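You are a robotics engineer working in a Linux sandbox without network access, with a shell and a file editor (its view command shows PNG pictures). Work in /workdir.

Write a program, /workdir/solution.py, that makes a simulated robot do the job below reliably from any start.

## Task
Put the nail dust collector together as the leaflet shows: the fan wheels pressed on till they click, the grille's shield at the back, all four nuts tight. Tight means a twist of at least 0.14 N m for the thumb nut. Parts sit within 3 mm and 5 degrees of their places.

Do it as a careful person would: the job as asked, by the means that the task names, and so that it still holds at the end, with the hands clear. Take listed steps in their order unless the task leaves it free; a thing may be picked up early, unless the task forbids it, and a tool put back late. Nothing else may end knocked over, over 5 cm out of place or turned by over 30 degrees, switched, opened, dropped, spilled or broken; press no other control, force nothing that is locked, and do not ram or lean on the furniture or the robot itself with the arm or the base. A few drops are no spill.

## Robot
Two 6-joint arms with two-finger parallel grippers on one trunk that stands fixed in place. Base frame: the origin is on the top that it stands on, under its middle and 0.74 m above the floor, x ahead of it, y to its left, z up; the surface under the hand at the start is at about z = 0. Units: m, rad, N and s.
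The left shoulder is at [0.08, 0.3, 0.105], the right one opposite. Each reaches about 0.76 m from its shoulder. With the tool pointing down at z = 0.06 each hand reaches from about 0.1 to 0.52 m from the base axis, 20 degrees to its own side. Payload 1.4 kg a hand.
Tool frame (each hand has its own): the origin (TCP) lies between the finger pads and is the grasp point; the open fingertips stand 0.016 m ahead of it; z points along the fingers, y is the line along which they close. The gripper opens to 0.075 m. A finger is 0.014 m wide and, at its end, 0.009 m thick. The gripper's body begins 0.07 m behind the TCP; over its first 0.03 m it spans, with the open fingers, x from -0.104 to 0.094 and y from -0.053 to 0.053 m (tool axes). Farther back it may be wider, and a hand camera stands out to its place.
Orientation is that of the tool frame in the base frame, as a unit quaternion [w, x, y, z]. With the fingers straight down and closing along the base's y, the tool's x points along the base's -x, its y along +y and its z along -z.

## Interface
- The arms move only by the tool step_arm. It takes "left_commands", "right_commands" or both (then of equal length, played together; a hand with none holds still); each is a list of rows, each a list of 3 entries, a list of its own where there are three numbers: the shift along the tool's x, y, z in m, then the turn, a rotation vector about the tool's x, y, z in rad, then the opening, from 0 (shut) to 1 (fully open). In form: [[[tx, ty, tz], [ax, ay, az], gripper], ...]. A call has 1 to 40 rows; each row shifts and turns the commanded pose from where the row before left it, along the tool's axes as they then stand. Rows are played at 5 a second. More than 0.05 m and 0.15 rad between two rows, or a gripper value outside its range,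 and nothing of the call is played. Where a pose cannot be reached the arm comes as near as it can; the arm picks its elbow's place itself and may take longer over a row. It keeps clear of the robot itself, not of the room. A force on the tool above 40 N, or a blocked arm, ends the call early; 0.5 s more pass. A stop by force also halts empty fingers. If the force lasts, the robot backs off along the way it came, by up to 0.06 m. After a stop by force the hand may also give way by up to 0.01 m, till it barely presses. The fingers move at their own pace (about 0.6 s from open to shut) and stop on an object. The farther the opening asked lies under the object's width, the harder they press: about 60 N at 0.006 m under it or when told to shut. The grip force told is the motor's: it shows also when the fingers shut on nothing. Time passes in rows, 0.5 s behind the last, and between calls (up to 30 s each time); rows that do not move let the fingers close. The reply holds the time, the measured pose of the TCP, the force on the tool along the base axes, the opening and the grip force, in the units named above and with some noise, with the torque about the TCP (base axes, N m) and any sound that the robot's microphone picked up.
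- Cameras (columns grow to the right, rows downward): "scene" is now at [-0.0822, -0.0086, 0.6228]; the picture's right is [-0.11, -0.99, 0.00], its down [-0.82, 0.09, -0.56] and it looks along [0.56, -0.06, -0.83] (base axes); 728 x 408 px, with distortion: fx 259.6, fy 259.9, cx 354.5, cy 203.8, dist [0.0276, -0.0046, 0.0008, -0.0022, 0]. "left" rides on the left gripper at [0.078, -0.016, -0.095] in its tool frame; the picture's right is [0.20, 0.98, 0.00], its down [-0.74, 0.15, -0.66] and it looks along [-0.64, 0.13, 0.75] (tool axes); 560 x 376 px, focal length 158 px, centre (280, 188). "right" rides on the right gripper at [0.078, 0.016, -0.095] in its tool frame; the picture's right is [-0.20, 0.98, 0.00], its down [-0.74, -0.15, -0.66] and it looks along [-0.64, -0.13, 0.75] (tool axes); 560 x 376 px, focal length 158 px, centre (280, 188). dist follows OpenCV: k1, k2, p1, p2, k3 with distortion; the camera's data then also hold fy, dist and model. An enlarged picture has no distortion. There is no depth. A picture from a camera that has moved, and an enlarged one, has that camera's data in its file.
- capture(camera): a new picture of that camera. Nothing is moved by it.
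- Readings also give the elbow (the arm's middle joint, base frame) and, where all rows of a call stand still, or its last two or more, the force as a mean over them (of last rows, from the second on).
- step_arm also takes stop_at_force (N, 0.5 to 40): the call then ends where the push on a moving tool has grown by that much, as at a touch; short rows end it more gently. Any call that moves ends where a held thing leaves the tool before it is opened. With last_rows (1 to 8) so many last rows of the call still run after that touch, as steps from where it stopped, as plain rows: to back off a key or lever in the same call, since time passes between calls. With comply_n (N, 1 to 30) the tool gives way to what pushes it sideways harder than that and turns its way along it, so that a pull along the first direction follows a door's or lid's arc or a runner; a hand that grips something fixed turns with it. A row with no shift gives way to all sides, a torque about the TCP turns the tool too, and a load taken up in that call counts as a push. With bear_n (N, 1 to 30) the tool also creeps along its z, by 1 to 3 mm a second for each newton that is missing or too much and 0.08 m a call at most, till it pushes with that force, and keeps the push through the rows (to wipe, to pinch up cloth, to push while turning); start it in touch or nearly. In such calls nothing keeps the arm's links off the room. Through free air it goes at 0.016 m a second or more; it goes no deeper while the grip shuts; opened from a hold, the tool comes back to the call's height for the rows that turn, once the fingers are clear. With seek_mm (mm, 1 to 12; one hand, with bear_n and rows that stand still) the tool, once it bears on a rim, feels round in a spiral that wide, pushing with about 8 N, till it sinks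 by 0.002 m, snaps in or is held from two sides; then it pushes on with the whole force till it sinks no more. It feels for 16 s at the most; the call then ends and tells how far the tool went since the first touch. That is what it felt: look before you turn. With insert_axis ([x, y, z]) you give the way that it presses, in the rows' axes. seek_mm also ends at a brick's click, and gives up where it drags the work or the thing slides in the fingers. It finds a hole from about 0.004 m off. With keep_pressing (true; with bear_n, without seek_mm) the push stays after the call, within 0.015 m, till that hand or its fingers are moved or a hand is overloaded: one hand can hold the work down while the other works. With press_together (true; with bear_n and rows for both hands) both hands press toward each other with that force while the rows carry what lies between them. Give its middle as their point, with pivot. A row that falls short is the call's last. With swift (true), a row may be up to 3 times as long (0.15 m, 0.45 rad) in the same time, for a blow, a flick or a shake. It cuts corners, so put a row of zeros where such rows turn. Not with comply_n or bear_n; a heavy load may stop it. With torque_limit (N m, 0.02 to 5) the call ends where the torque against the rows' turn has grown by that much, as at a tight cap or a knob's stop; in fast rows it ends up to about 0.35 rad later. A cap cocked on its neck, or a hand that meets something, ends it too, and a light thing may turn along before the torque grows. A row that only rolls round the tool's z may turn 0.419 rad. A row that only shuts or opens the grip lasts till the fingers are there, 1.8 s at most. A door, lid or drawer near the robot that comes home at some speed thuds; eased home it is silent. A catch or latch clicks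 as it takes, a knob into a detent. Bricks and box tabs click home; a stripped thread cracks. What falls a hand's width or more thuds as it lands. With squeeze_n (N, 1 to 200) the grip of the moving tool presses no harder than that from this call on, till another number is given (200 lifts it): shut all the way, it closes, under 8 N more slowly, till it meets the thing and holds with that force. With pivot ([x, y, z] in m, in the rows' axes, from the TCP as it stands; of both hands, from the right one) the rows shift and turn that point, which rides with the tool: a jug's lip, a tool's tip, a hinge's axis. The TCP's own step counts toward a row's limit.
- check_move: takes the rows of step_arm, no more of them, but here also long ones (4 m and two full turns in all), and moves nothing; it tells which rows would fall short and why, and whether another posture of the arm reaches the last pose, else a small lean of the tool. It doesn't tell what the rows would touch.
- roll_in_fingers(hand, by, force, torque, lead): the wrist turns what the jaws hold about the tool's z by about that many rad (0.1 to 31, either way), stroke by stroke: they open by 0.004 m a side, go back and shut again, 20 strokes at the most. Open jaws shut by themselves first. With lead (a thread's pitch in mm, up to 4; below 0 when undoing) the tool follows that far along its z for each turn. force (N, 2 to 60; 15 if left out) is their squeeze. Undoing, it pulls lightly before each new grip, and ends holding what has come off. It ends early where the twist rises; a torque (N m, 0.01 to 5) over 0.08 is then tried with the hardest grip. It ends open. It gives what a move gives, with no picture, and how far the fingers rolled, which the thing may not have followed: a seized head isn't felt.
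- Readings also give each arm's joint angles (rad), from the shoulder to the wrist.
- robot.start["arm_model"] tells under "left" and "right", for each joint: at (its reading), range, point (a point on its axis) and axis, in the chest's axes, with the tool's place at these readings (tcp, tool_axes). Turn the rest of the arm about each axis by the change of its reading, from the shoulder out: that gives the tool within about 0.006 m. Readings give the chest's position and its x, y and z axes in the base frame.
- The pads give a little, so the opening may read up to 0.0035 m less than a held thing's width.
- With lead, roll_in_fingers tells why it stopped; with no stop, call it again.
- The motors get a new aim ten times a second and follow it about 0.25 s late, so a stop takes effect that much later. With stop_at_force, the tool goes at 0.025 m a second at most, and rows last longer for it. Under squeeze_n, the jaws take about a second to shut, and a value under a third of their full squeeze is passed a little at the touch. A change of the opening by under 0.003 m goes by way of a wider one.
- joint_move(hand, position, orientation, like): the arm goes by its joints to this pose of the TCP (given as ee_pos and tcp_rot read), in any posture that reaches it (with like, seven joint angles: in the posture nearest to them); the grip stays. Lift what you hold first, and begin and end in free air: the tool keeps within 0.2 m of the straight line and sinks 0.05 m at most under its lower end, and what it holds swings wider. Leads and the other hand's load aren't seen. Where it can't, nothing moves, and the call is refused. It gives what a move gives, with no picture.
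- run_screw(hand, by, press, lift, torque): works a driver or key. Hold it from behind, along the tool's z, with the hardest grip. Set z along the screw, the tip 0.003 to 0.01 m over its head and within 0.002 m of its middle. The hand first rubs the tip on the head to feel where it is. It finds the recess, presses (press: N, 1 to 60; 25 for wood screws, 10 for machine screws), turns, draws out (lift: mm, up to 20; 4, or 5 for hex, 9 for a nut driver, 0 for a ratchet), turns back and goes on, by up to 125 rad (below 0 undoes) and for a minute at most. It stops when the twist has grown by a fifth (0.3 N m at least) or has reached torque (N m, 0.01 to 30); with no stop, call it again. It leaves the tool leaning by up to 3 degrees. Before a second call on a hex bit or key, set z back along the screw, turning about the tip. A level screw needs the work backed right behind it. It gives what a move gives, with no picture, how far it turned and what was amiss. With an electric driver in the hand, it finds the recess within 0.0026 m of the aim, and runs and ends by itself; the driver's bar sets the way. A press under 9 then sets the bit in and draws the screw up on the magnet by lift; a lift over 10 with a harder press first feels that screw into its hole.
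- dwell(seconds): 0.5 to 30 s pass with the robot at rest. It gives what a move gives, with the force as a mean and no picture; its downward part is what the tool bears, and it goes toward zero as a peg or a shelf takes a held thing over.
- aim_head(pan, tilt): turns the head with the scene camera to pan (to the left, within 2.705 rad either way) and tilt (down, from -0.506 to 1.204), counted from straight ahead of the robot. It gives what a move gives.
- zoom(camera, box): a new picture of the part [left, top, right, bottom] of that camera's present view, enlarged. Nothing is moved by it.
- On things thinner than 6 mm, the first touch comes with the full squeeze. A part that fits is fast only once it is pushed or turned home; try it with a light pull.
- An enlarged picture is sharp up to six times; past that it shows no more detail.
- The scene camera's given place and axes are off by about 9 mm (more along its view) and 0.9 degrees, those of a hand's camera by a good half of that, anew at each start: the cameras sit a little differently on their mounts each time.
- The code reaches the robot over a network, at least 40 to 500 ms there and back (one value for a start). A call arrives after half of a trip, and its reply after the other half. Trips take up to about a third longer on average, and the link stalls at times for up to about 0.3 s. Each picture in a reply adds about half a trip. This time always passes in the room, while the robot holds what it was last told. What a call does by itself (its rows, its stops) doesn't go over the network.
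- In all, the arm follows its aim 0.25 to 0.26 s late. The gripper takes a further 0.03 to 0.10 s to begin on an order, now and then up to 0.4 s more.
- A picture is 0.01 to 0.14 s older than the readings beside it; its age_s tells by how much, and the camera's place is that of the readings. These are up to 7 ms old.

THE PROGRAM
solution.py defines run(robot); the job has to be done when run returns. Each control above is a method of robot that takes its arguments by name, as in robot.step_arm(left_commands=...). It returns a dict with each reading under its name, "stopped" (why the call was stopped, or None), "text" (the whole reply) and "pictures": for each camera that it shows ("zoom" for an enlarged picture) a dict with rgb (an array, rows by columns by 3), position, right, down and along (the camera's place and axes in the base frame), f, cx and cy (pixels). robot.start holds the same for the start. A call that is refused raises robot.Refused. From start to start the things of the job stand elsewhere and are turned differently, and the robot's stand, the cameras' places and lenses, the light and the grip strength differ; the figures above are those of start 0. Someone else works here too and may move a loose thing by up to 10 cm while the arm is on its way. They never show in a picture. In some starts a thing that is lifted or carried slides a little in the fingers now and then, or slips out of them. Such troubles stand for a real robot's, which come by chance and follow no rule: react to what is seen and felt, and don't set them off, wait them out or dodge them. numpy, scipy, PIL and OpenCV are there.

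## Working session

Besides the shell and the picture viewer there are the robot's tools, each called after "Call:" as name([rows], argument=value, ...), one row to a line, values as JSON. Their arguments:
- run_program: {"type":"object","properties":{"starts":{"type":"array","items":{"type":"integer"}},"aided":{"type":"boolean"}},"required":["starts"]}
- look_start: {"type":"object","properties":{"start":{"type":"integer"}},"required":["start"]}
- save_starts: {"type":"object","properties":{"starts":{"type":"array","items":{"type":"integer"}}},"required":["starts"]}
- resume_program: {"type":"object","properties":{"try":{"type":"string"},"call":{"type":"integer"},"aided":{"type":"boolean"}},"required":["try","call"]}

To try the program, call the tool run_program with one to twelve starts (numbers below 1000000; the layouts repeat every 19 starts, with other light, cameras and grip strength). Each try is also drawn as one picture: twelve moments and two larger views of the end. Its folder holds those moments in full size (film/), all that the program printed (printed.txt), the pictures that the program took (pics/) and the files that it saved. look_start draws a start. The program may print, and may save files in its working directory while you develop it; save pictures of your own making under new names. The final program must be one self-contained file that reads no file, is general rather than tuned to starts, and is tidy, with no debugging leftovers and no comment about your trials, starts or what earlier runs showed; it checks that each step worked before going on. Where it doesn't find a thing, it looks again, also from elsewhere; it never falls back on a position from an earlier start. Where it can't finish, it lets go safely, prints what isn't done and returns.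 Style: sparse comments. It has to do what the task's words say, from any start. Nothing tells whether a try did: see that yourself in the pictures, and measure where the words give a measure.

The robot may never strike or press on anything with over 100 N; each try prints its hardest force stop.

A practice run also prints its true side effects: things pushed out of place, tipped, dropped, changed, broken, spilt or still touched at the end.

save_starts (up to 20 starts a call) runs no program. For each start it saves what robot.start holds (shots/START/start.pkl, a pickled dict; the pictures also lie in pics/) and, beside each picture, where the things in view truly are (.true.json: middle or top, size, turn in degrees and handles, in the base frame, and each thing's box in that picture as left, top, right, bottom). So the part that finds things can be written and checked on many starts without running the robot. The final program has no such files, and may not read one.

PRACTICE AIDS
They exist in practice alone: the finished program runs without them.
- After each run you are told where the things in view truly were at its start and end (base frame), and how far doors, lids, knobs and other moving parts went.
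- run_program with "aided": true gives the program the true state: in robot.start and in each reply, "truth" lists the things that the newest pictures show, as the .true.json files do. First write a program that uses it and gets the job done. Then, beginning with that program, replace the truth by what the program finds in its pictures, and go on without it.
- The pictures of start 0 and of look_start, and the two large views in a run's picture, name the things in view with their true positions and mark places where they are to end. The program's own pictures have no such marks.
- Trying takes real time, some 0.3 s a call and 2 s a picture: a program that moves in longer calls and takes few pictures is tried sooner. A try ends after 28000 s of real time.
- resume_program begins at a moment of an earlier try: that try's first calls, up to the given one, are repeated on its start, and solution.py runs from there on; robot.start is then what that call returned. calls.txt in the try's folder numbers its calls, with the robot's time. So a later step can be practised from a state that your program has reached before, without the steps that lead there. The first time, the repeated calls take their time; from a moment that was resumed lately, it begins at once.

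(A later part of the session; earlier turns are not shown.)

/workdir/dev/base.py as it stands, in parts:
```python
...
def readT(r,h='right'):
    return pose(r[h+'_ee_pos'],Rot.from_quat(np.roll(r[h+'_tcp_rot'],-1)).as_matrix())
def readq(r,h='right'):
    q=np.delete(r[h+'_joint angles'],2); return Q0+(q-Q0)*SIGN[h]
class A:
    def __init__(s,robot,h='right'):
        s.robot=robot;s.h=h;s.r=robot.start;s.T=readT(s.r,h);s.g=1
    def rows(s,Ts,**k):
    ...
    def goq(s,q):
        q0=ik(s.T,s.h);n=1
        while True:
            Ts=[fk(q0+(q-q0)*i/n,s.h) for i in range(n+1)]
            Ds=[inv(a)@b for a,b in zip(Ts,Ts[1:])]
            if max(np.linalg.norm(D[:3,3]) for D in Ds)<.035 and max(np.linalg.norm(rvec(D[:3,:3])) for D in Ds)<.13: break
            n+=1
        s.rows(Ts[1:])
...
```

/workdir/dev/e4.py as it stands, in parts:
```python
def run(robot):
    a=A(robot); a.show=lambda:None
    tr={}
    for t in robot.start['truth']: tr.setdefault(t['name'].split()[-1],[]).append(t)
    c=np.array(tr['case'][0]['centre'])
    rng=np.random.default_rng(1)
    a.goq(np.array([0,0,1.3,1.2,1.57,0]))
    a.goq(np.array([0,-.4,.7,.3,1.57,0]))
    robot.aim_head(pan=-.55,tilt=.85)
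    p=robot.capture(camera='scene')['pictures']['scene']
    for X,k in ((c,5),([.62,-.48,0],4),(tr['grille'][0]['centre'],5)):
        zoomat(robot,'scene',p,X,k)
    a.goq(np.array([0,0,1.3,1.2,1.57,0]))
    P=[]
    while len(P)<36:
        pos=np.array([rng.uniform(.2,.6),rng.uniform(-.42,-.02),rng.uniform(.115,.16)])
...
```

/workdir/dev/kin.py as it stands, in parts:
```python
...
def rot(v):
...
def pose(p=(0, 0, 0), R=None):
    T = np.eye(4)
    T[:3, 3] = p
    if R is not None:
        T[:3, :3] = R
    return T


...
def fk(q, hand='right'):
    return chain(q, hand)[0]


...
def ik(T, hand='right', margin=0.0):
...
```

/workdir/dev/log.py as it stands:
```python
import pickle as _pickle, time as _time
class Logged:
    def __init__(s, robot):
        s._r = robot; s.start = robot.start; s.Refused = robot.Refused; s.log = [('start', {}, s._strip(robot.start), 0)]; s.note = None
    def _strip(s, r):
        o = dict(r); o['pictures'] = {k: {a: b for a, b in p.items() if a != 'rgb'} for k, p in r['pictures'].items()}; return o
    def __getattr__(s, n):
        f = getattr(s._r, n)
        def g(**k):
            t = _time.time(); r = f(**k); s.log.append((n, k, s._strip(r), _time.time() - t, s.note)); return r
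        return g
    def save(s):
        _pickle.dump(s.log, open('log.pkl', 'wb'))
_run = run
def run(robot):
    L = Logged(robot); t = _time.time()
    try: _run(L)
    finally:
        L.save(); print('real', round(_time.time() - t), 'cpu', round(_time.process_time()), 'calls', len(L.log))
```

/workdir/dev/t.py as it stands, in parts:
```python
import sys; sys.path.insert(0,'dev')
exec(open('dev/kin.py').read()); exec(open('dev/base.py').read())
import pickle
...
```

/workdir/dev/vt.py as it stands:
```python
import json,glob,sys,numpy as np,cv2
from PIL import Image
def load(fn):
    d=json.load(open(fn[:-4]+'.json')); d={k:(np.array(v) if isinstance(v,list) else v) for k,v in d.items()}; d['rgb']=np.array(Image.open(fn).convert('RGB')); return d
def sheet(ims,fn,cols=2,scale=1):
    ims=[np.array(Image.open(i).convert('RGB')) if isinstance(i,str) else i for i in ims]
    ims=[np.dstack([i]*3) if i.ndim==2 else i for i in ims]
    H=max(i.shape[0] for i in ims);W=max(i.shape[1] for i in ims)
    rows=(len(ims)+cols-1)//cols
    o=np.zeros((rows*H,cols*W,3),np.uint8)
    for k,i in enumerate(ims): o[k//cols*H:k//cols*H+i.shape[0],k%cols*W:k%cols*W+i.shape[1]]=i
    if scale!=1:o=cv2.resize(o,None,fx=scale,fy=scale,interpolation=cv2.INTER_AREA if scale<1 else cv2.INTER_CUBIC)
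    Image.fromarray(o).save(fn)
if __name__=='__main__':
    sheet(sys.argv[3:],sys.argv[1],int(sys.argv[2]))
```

Call:
run_program(starts=[0,7,9], aided=true)

```text
start 0: the program crashed; ended at 9 s after 7 calls; force stops 0; side effects: none; picture: runs/006_start0/film.png
truly, at the start (base frame, m): dust collector case middle [0.462, -0.209, 0.041], turned 126.0 degrees; fan motor middle [0.199, 0.094, 0.014], turned -146.0 degrees; pleated filter middle [0.559, -0.426, 0.011], turned 159.0 degrees; fan motor middle [0.414, -0.035, 0.014], turned -135.0 degrees; pleated filter middle [0.664, -0.529, 0.011], turned -85.0 degrees; fan guard middle [0.527, -0.61, 0.011], turned 111.0 degrees; top grille middle [0.3, -0.36, 0.014], turned 141.0 degrees; wrist rest middle [0.699, -0.346, 0.018], turned -41.0 degrees; fan wheel middle [0.222, -0.117, 0.008], turned -24.0 degrees; fan wheel middle [0.022, -0.155, 0.008], turned -162.0 degrees; thumb nut middle [0.325, -0.113, 0.008], turned 148.0 degrees; thumb nut middle [0.347, -0.068, 0.008], turned 141.0 degrees; thumb nut middle [0.302, -0.003, 0.008], turned -36.0 degrees; thumb nut middle [0.202, -0.018, 0.008], turned -24.0 degrees; bamboo tray middle [0.252, 0.426, 0.015], turned 45.0 degrees; dust collector leaflet middle [0.198, -0.566, 0.133], turned 130.0 degrees
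truly, at the end (base frame, m): dust collector case middle [0.462, -0.209, 0.041], turned 126.0 degrees; fan motor middle [0.199, 0.094, 0.014], turned -146.0 degrees; pleated filter middle [0.559, -0.426, 0.011], turned 159.0 degrees; fan motor middle [0.414, -0.035, 0.014], turned -135.0 degrees; pleated filter middle [0.664, -0.529, 0.011], turned -85.0 degrees; fan guard middle [0.527, -0.61, 0.011], turned 111.0 degrees; top grille middle [0.3, -0.36, 0.014], turned 141.0 degrees; wrist rest middle [0.699, -0.346, 0.018], turned -41.0 degrees; fan wheel middle [0.222, -0.117, 0.008], turned -24.0 degrees; fan wheel middle [0.022, -0.155, 0.008], turned -162.0 degrees; thumb nut middle [0.325, -0.113, 0.008], turned 148.0 degrees; thumb nut middle [0.347, -0.068, 0.008], turned 141.0 degrees; thumb nut middle [0.302, -0.003, 0.008], turned -36.0 degrees; thumb nut middle [0.202, -0.018, 0.008], turned -24.0 degrees; bamboo tray middle [0.252, 0.426, 0.015], turned 45.0 degrees
real 11 cpu 1 calls 8
Traceback (most recent call last):
  File "solution.py", line 182, in run
    try: _run(L)
         ~~~~^^^
  File "solution.py", line 142, in run
    a.goq(np.array([0,0,1.3,1.2,1.57,0]))
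    ~~~~~^^^^^^^^^^^^^^^^^^^^^^^^^^^^^^^^
  File "solution.py", line 104, in goq
    Ts=[fk(q0+(q-q0)*i/n,s.h) for i in range(n+1)]
               ~^~~
TypeError: unsupported operand type(s) for -: 'float' and 'NoneType'

start 7: the program crashed; ended at 9 s after 7 calls; force stops 0; side effects: none; picture: runs/006_start7/film.png
truly, at the start (base frame, m): dust collector case middle [0.457, -0.222, 0.041], turned 135.0 degrees; fan motor middle [0.353, -0.077, 0.014], turned 26.0 degrees; pleated filter middle [0.55, -0.402, 0.011], turned 95.0 degrees; fan motor middle [0.081, -0.128, 0.014], turned -100.0 degrees; pleated filter middle [0.642, -0.491, 0.011], turned -137.0 degrees; fan guard middle [0.496, -0.557, 0.011], turned 130.0 degrees; top grille middle [0.337, -0.39, 0.014], turned 138.0 degrees; wrist rest middle [0.708, -0.358, 0.018], turned 145.0 degrees; fan wheel middle [0.202, -0.255, 0.008], turned -92.0 degrees; fan wheel middle [0.232, -0.044, 0.008], turned 146.0 degrees; thumb nut middle [0.41, -0.038, 0.008], turned -77.0 degrees; thumb nut middle [0.369, -0.002, 0.008], turned -5.0 degrees; thumb nut middle [0.195, 0.03, 0.008], turned 167.0 degrees; thumb nut middle [0.298, 0.06, 0.008], turned -170.0 degrees; bamboo tray middle [0.252, 0.426, 0.015], turned 45.0 degrees; dust collector leaflet middle [0.255, -0.587, 0.133], turned 138.0 degrees
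truly, at the end (base frame, m): dust collector case middle [0.457, -0.222, 0.041], turned 135.0 degrees; fan motor middle [0.353, -0.077, 0.014], turned 26.0 degrees; pleated filter middle [0.55, -0.402, 0.011], turned 95.0 degrees; fan motor middle [0.081, -0.128, 0.014], turned -100.0 degrees; pleated filter middle [0.642, -0.491, 0.011], turned -137.0 degrees; fan guard middle [0.496, -0.557, 0.011], turned 130.0 degrees; top grille middle [0.337, -0.39, 0.014], turned 138.0 degrees; wrist rest middle [0.708, -0.358, 0.018], turned 145.0 degrees; fan wheel middle [0.202, -0.255, 0.008], turned -92.0 degrees; fan wheel middle [0.232, -0.044, 0.008], turned 146.0 degrees; thumb nut middle [0.41, -0.038, 0.008], turned -77.0 degrees; thumb nut middle [0.369, -0.002, 0.008], turned -5.0 degrees; thumb nut middle [0.195, 0.03, 0.008], turned 167.0 degrees; thumb nut middle [0.298, 0.06, 0.008], turned -170.0 degrees; bamboo tray middle [0.252, 0.426, 0.015], turned 45.0 degrees
real 12 cpu 1 calls 8
Traceback (most recent call last):
  File "solution.py", line 182, in run
    try: _run(L)
         ~~~~^^^
  File "solution.py", line 142, in run
    a.goq(np.array([0,0,1.3,1.2,1.57,0]))
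    ~~~~~^^^^^^^^^^^^^^^^^^^^^^^^^^^^^^^^
  File "solution.py", line 104, in goq
    Ts=[fk(q0+(q-q0)*i/n,s.h) for i in range(n+1)]
               ~^~~
TypeError: unsupported operand type(s) for -: 'float' and 'NoneType'

start 9: the program crashed; ended at 9 s after 7 calls; force stops 0; side effects: none; picture: runs/006_start9/film.png
truly, at the start (base frame, m): dust collector case middle [0.46, -0.202, 0.041], turned 135.0 degrees; fan motor middle [0.323, -0.098, 0.014], turned 157.0 degrees; pleated filter middle [0.563, -0.407, 0.011], turned 132.0 degrees; fan motor middle [0.212, 0.036, 0.014], turned -167.0 degrees; pleated filter middle [0.431, -0.486, 0.011], turned -36.0 degrees; fan guard middle [0.555, -0.597, 0.011], turned 112.0 degrees; top grille middle [0.305, -0.361, 0.014], turned 142.0 degrees; wrist rest middle [0.701, -0.38, 0.018], turned -25.0 degrees; fan wheel middle [0.196, -0.152, 0.008], turned 1.0 degrees; fan wheel middle [0.074, -0.113, 0.008], turned -117.0 degrees; thumb nut middle [0.42, -0.042, 0.008], turned 62.0 degrees; thumb nut middle [0.341, -0.022, 0.008], turned 27.0 degrees; thumb nut middle [0.238, -0.017, 0.008], turned -145.0 degrees; thumb nut middle [0.286, 0.021, 0.008], turned 145.0 degrees; bamboo tray middle [0.252, 0.426, 0.015], turned 45.0 degrees; dust collector leaflet middle [0.212, -0.586, 0.133], turned 136.0 degrees
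truly, at the end (base frame, m): dust collector case middle [0.46, -0.202, 0.041], turned 135.0 degrees; fan motor middle [0.323, -0.098, 0.014], turned 157.0 degrees; pleated filter middle [0.563, -0.407, 0.011], turned 132.0 degrees; fan motor middle [0.212, 0.036, 0.014], turned -167.0 degrees; pleated filter middle [0.431, -0.486, 0.011], turned -36.0 degrees; fan guard middle [0.555, -0.597, 0.011], turned 112.0 degrees; top grille middle [0.305, -0.361, 0.014], turned 142.0 degrees; wrist rest middle [0.701, -0.38, 0.018], turned -25.0 degrees; fan wheel middle [0.196, -0.152, 0.008], turned 1.0 degrees; fan wheel middle [0.074, -0.113, 0.008], turned -117.0 degrees; thumb nut middle [0.42, -0.042, 0.008], turned 62.0 degrees; thumb nut middle [0.341, -0.022, 0.008], turned 27.0 degrees; thumb nut middle [0.238, -0.017, 0.008], turned -145.0 degrees; thumb nut middle [0.286, 0.021, 0.008], turned 145.0 degrees; bamboo tray middle [0.252, 0.426, 0.015], turned 45.0 degrees
real 12 cpu 1 calls 8
Traceback (most recent call last):
  File "solution.py", line 182, in run
    try: _run(L)
         ~~~~^^^
  File "solution.py", line 142, in run
    a.goq(np.array([0,0,1.3,1.2,1.57,0]))
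    ~~~~~^^^^^^^^^^^^^^^^^^^^^^^^^^^^^^^^
  File "solution.py", line 104, in goq
    Ts=[fk(q0+(q-q0)*i/n,s.h) for i in range(n+1)]
               ~^~~
TypeError: unsupported operand type(s) for -: 'float' and 'NoneType'
```

```bash
cd /workdir; z=($(ls runs/006_start0/pics/*zoom.png)); python3 dev/vt.py view/a.png 2 $(ls runs/006_start0/pics/*scene.png | tail -1) ${z[@]:0:3};  python3 dev/vt.py view/b.png 2 ${z[@]:3:5} $(ls runs/006_start0/pics/*right.png | tail -1)
```

```text
(no output)
```

View /workdir/view/a.png

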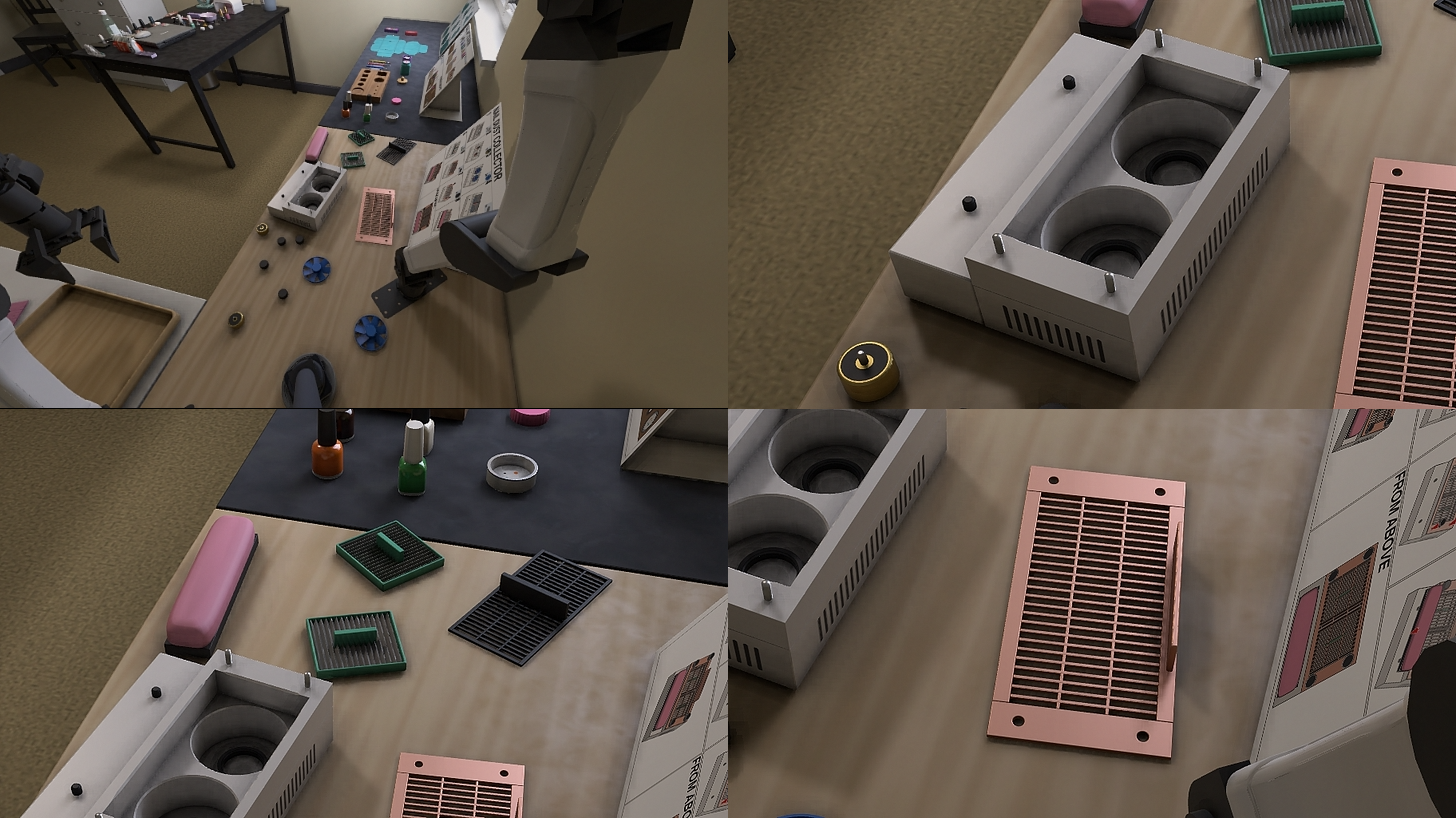

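View /workdir/view/b.png

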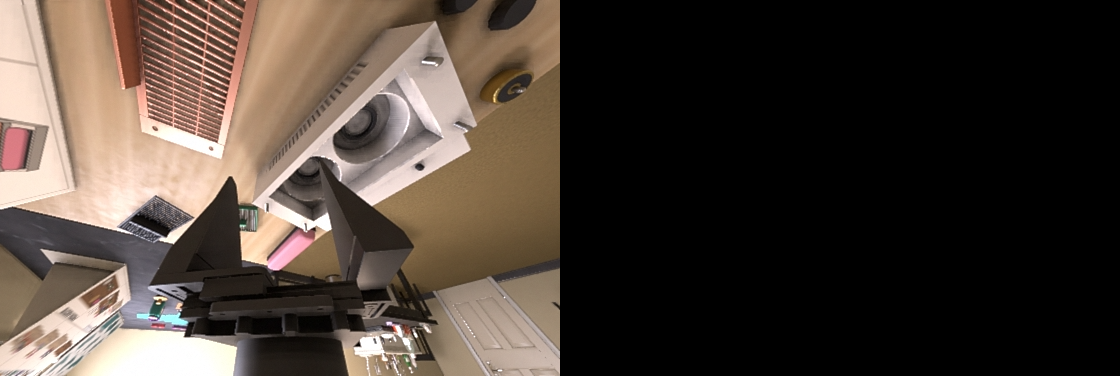

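```bash
cd /workdir; python3 - <<'EOF'
s=open('dev/base.py').read()
s=s.replace("s.T=readT(s.r,h);s.g=1","s.T=readT(s.r,h);s.g=1;s.q=readq(s.r,h)")
s=s.replace("q0=ik(s.T,s.h);n=1","q0=s.q if np.abs(fk(s.q,s.h)-s.T).max()<.003 else ik(s.T,s.h);n=1;s.q=q")
open('dev/base.py','w').write(s)
s=open('dev/e4.py').read()
s=s.replace("[0,-.4,.7,.3,1.57,0]","[0,-.3,1.0,.3,1.57,0]")
open('dev/e4.py','w').write(s)
EOF
cat dev/kin.py dev/base.py dev/e4.py dev/log.py > solution.py; python3 -c "
exec(open('solution.py').read())
for roll,g in ((0,1),(1.57,1),(1.57,0),(-1.57,.4),(0,0)):
    print(ik(pose([.26,-.05,.12],rot([0,0,.2])@rot([0,np.pi,0])@rot([0,0,roll+(.7 if roll==0 else .35 if roll>0 else .9)]))))"
```

```text
[0.7646 0.2232 1.5963 1.3221 1.5708 1.2646]
None
None
[0.8929 0.3561 1.4238 1.3618 1.5708 0.0229]
[0.7646 0.2232 1.5963 1.3221 1.5708 1.2646]
```

```bash
cd /workdir; python3 - <<'EOF'
s=open('dev/e4.py').read()
s=s.replace("((0,1),(1.57,1),(1.57,0),(-1.57,.4),(0,0))","((1.2,1),(1.2,0),(.2,0),(.2,1),(-1.3,1),(-1.3,.4),(-2.8,.4))")
s=s.replace("rot([0,0,.2])@rot([0,np.pi,0])@rot([0,0,roll+(.7 if roll==0 else .35 if roll>0 else .9)])","rot([0,np.pi-.0,0])@rot([0,0,roll])")
open('dev/e4.py','w').write(s)
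EOF
cat dev/kin.py dev/base.py dev/e4.py dev/log.py > solution.py; python3 -c "
exec(open('solution.py').read())
for roll in (1.2,.2,-1.3,-2.8):
    print(ik(pose([.26,-.05,.12],rot([0,np.pi-.0,0])@rot([0,0,roll]))))"
```

```text
[0.769  0.1077 1.7317 1.3022 1.5708 1.969 ]
[0.7815 0.2694 1.5383 1.3339 1.5708 0.9815]
[ 0.944   0.3434  1.441   1.3572  1.5708 -0.356 ]
[ 1.0312  0.1384  1.6971  1.3061  1.5708 -1.7688]
```

Call:
run_program(starts=[0,7], aided=true)

```text
start 0: the program ran to its end; ended at 101 s after 108 calls; force stops 0; side effects: none; picture: runs/007_start0/film.png
truly, at the start (base frame, m): dust collector case middle [0.462, -0.209, 0.041], turned 126.0 degrees; fan motor middle [0.199, 0.094, 0.014], turned -146.0 degrees; pleated filter middle [0.559, -0.426, 0.011], turned 159.0 degrees; fan motor middle [0.414, -0.035, 0.014], turned -135.0 degrees; pleated filter middle [0.664, -0.529, 0.011], turned -85.0 degrees; fan guard middle [0.527, -0.61, 0.011], turned 111.0 degrees; top grille middle [0.3, -0.36, 0.014], turned 141.0 degrees; wrist rest middle [0.699, -0.346, 0.018], turned -41.0 degrees; fan wheel middle [0.222, -0.117, 0.008], turned -24.0 degrees; fan wheel middle [0.022, -0.155, 0.008], turned -162.0 degrees; thumb nut middle [0.325, -0.113, 0.008], turned 148.0 degrees; thumb nut middle [0.347, -0.068, 0.008], turned 141.0 degrees; thumb nut middle [0.302, -0.003, 0.008], turned -36.0 degrees; thumb nut middle [0.202, -0.018, 0.008], turned -24.0 degrees; bamboo tray middle [0.252, 0.426, 0.015], turned 45.0 degrees; dust collector leaflet middle [0.198, -0.566, 0.133], turned 130.0 degrees
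truly, at the end (base frame, m): dust collector case middle [0.462, -0.209, 0.041], turned 126.0 degrees; fan motor middle [0.199, 0.094, 0.014], turned -146.0 degrees; fan motor middle [0.414, -0.035, 0.014], turned -135.0 degrees; pleated filter middle [0.664, -0.529, 0.011], turned -85.0 degrees; top grille middle [0.3, -0.36, 0.014], turned 141.0 degrees; wrist rest middle [0.699, -0.346, 0.018], turned -41.0 degrees; fan wheel middle [0.222, -0.117, 0.008], turned -24.0 degrees; fan wheel middle [0.022, -0.155, 0.008], turned -162.0 degrees; thumb nut middle [0.325, -0.113, 0.008], turned 148.0 degrees; thumb nut middle [0.347, -0.068, 0.008], turned 141.0 degrees; thumb nut middle [0.302, -0.003, 0.008], turned -36.0 degrees; thumb nut middle [0.202, -0.018, 0.008], turned -24.0 degrees; bamboo tray middle [0.252, 0.426, 0.015], turned 45.0 degrees
real 122 cpu 3 calls 109

start 7: the program ran to its end; ended at 109 s after 108 calls; force stops 0; side effects: none; picture: runs/007_start7/film.png
truly, at the start (base frame, m): dust collector case middle [0.457, -0.222, 0.041], turned 135.0 degrees; fan motor middle [0.353, -0.077, 0.014], turned 26.0 degrees; pleated filter middle [0.55, -0.402, 0.011], turned 95.0 degrees; fan motor middle [0.081, -0.128, 0.014], turned -100.0 degrees; pleated filter middle [0.642, -0.491, 0.011], turned -137.0 degrees; fan guard middle [0.496, -0.557, 0.011], turned 130.0 degrees; top grille middle [0.337, -0.39, 0.014], turned 138.0 degrees; wrist rest middle [0.708, -0.358, 0.018], turned 145.0 degrees; fan wheel middle [0.202, -0.255, 0.008], turned -92.0 degrees; fan wheel middle [0.232, -0.044, 0.008], turned 146.0 degrees; thumb nut middle [0.41, -0.038, 0.008], turned -77.0 degrees; thumb nut middle [0.369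, -0.002, 0.008], turned -5.0 degrees; thumb nut middle [0.195, 0.03, 0.008], turned 167.0 degrees; thumb nut middle [0.298, 0.06, 0.008], turned -170.0 degrees; bamboo tray middle [0.252, 0.426, 0.015], turned 45.0 degrees; dust collector leaflet middle [0.255, -0.587, 0.133], turned 138.0 degrees
truly, at the end (base frame, m): dust collector case middle [0.457, -0.222, 0.041], turned 135.0 degrees; fan motor middle [0.353, -0.077, 0.014], turned 26.0 degrees; fan motor middle [0.081, -0.128, 0.014], turned -100.0 degrees; pleated filter middle [0.642, -0.491, 0.011], turned -137.0 degrees; top grille middle [0.337, -0.39, 0.014], turned 138.0 degrees; wrist rest middle [0.708, -0.358, 0.018], turned 145.0 degrees; fan wheel middle [0.202, -0.255, 0.008], turned -92.0 degrees; fan wheel middle [0.232, -0.044, 0.008], turned 146.0 degrees; thumb nut middle [0.41, -0.038, 0.008], turned -77.0 degrees; thumb nut middle [0.369, -0.002, 0.008], turned -5.0 degrees; thumb nut middle [0.195, 0.03, 0.008], turned 167.0 degrees; thumb nut middle [0.298, 0.06, 0.008], turned -170.0 degrees; bamboo tray middle [0.252, 0.426, 0.015], turned 45.0 degrees
real 123 cpu 3 calls 109
```

```bash
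cd /workdir; z=($(ls runs/007_start0/pics/*zoom.png));  python3 dev/vt.py view/b.png 2 ${z[@]:3:7} $(ls runs/007_start0/pics/*right.png | tail -1)
```

```text
(no output)
```

View /workdir/view/b.png

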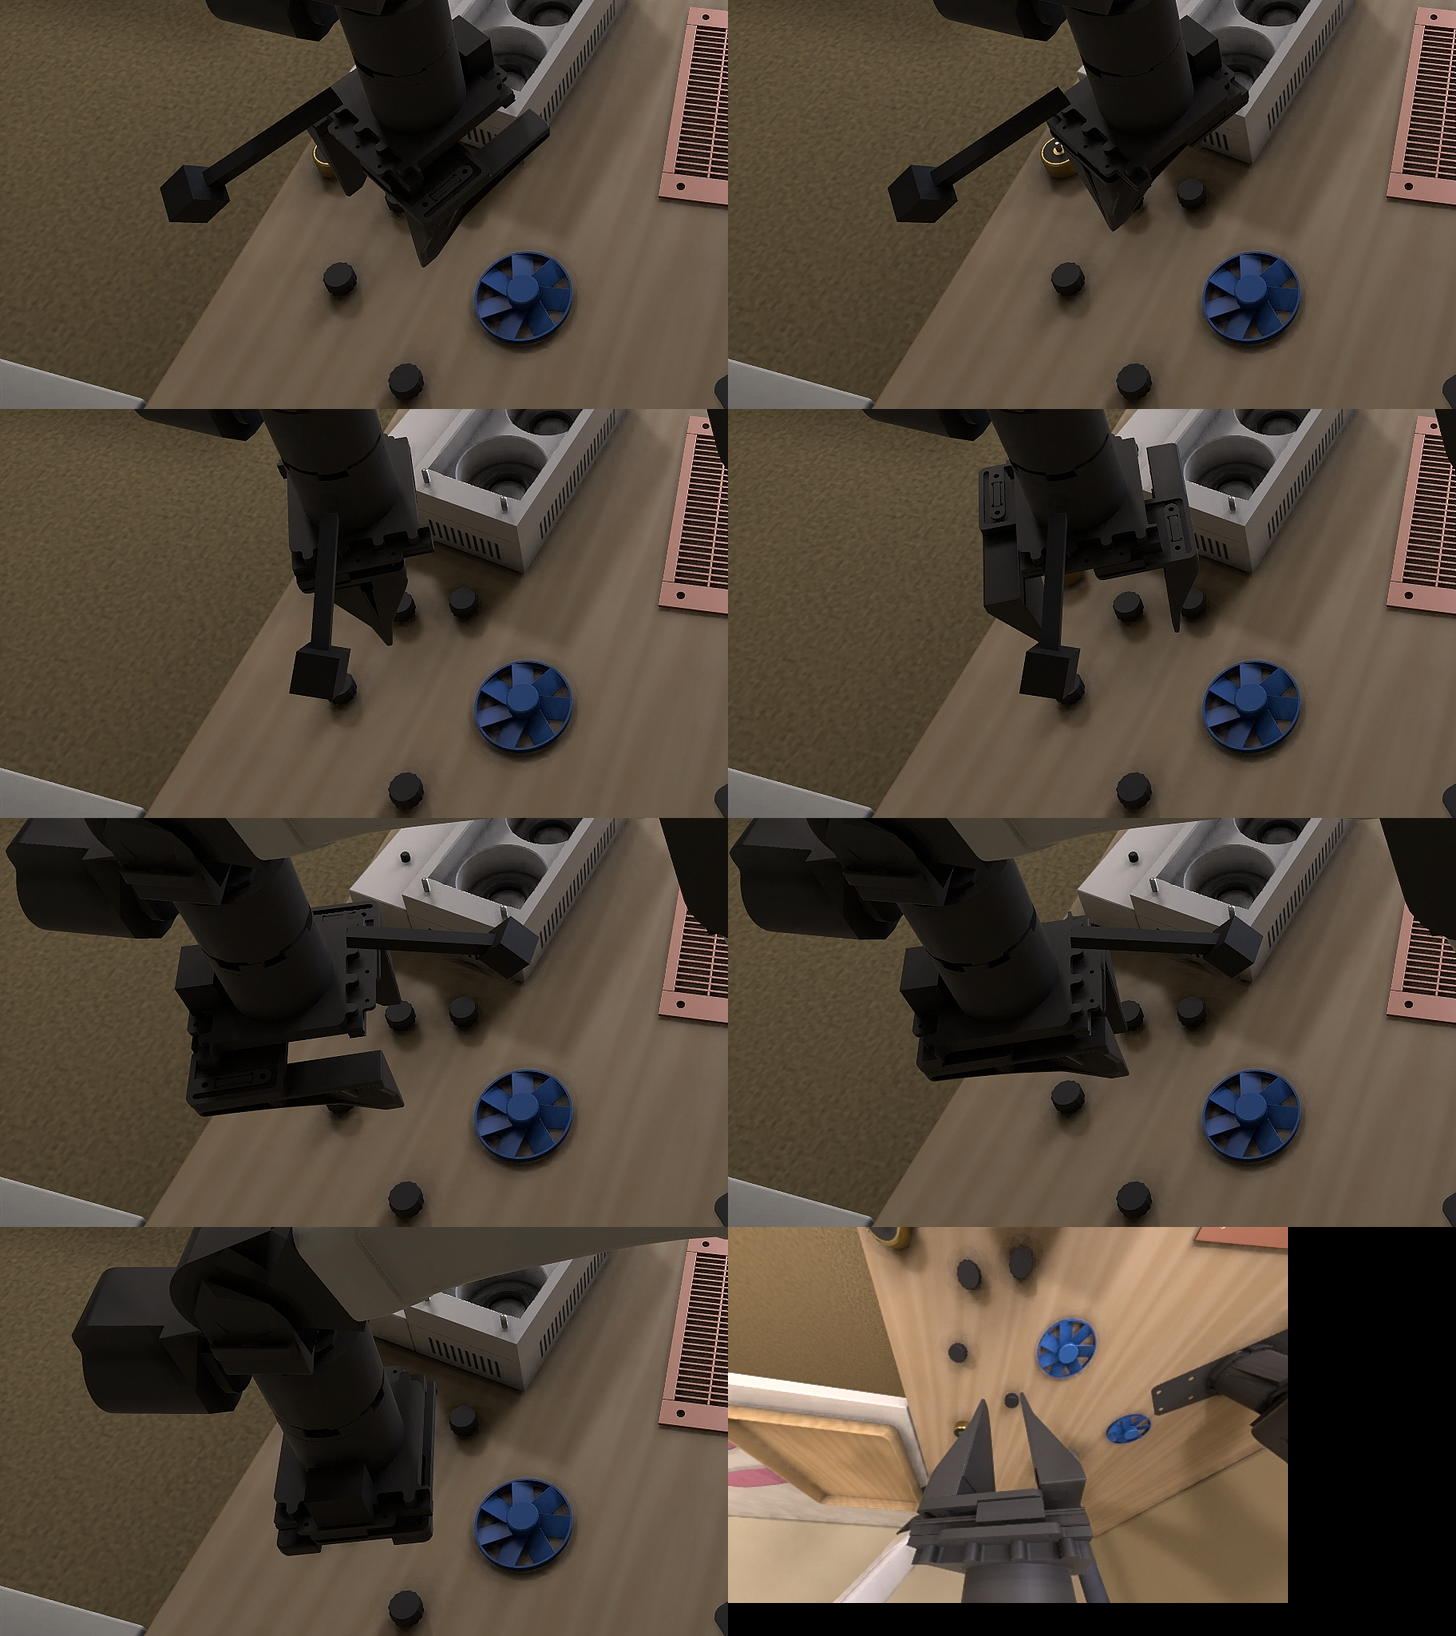

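```bash
cd /workdir; cat > dev/t.py <<'EOF'
import sys; sys.path.insert(0,'dev')
from kin import *; from vt import *
from scipy.optimize import least_squares
np.set_printoptions(precision=4,suppress=True,linewidth=200)
p=load('runs/002_start0/pics/002_zoom.png')
def proj(p,X):
    d=np.array(X)-p['position'];z=d@p['along'];return np.array([p['cx']+p['f']*(d@p['right'])/z,p['cy']+p['f']*(d@p['down'])/z])
# local: x along the long side, y to the back
def pts(g):
    H,hp,ym,rx,ry0,ry1,sx,sy0,sy1,px,py,ph=g
    B=.0825
    return [((.11,-B,hp),(113,196)),((.11,-B,0),(113,240)),((-.11,-B,hp),(343,46)),((.11,ym,H),(178,222)),((.11,B,H),(307,323)),((-.11,B,H),(540,142)),((-.11,ym,H),(414,62)),((.11,B,0),(292,386)),((-.11,B,0),(510,215)),
    ((rx,ry0,H),(222,209)),((rx,ry1,H),(321,292)),((-rx,ry1,H),(504,155)),((-rx,ry0,H),(402,85)),((sx,sy0,H),(212,226)),((sx,sy0,.081),(212,210)),((sx,sy1,H),(301,297)),((sx,sy1,.081),(301,280)),((-sx,sy1,H),(511,139)),((-sx,sy1,.081),(513,124)),((px,py,hp),(196,178)),((-px,py,hp),(322,94)),((px,py,ph),(195,171)),((-px,py,ph),(322,87))]
def res(x):
    T=pose(np.array([.462,-.209,0])+x[:3],rot(x[3:6])@rot([0,0,np.radians(126)]))
    return np.concatenate([proj(p,(T@np.r_[X,1])[:3])-u for X,u in pts(x[6:])]+[x[:3]*30,x[3:6]*30])
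o=least_squares(res,np.r_[np.zeros(6),.068,.045,-.0235,.086,-.013,.072,.098,0,.06,.06,-.053,.052]);print(o.x,np.abs(o.fun).max())
for s in (0,7):
    fs=sorted(glob.glob(f'runs/007_start{s}/pics/*right.png'))
sheet(sorted(glob.glob(f'runs/007_start0/pics/*right.png'))[1:37:4],'view/a.png',3)
EOF
python3 dev/t.py
```

```text
[ 0.0285 -0.012  -0.0111 -0.0013 -0.0106 -0.0117  0.0668  0.0432 -0.023   0.0851 -0.0124  0.0733  0.0983 -0.0072  0.067   0.0606 -0.0582  0.05  ] 2.4674438991066836
```

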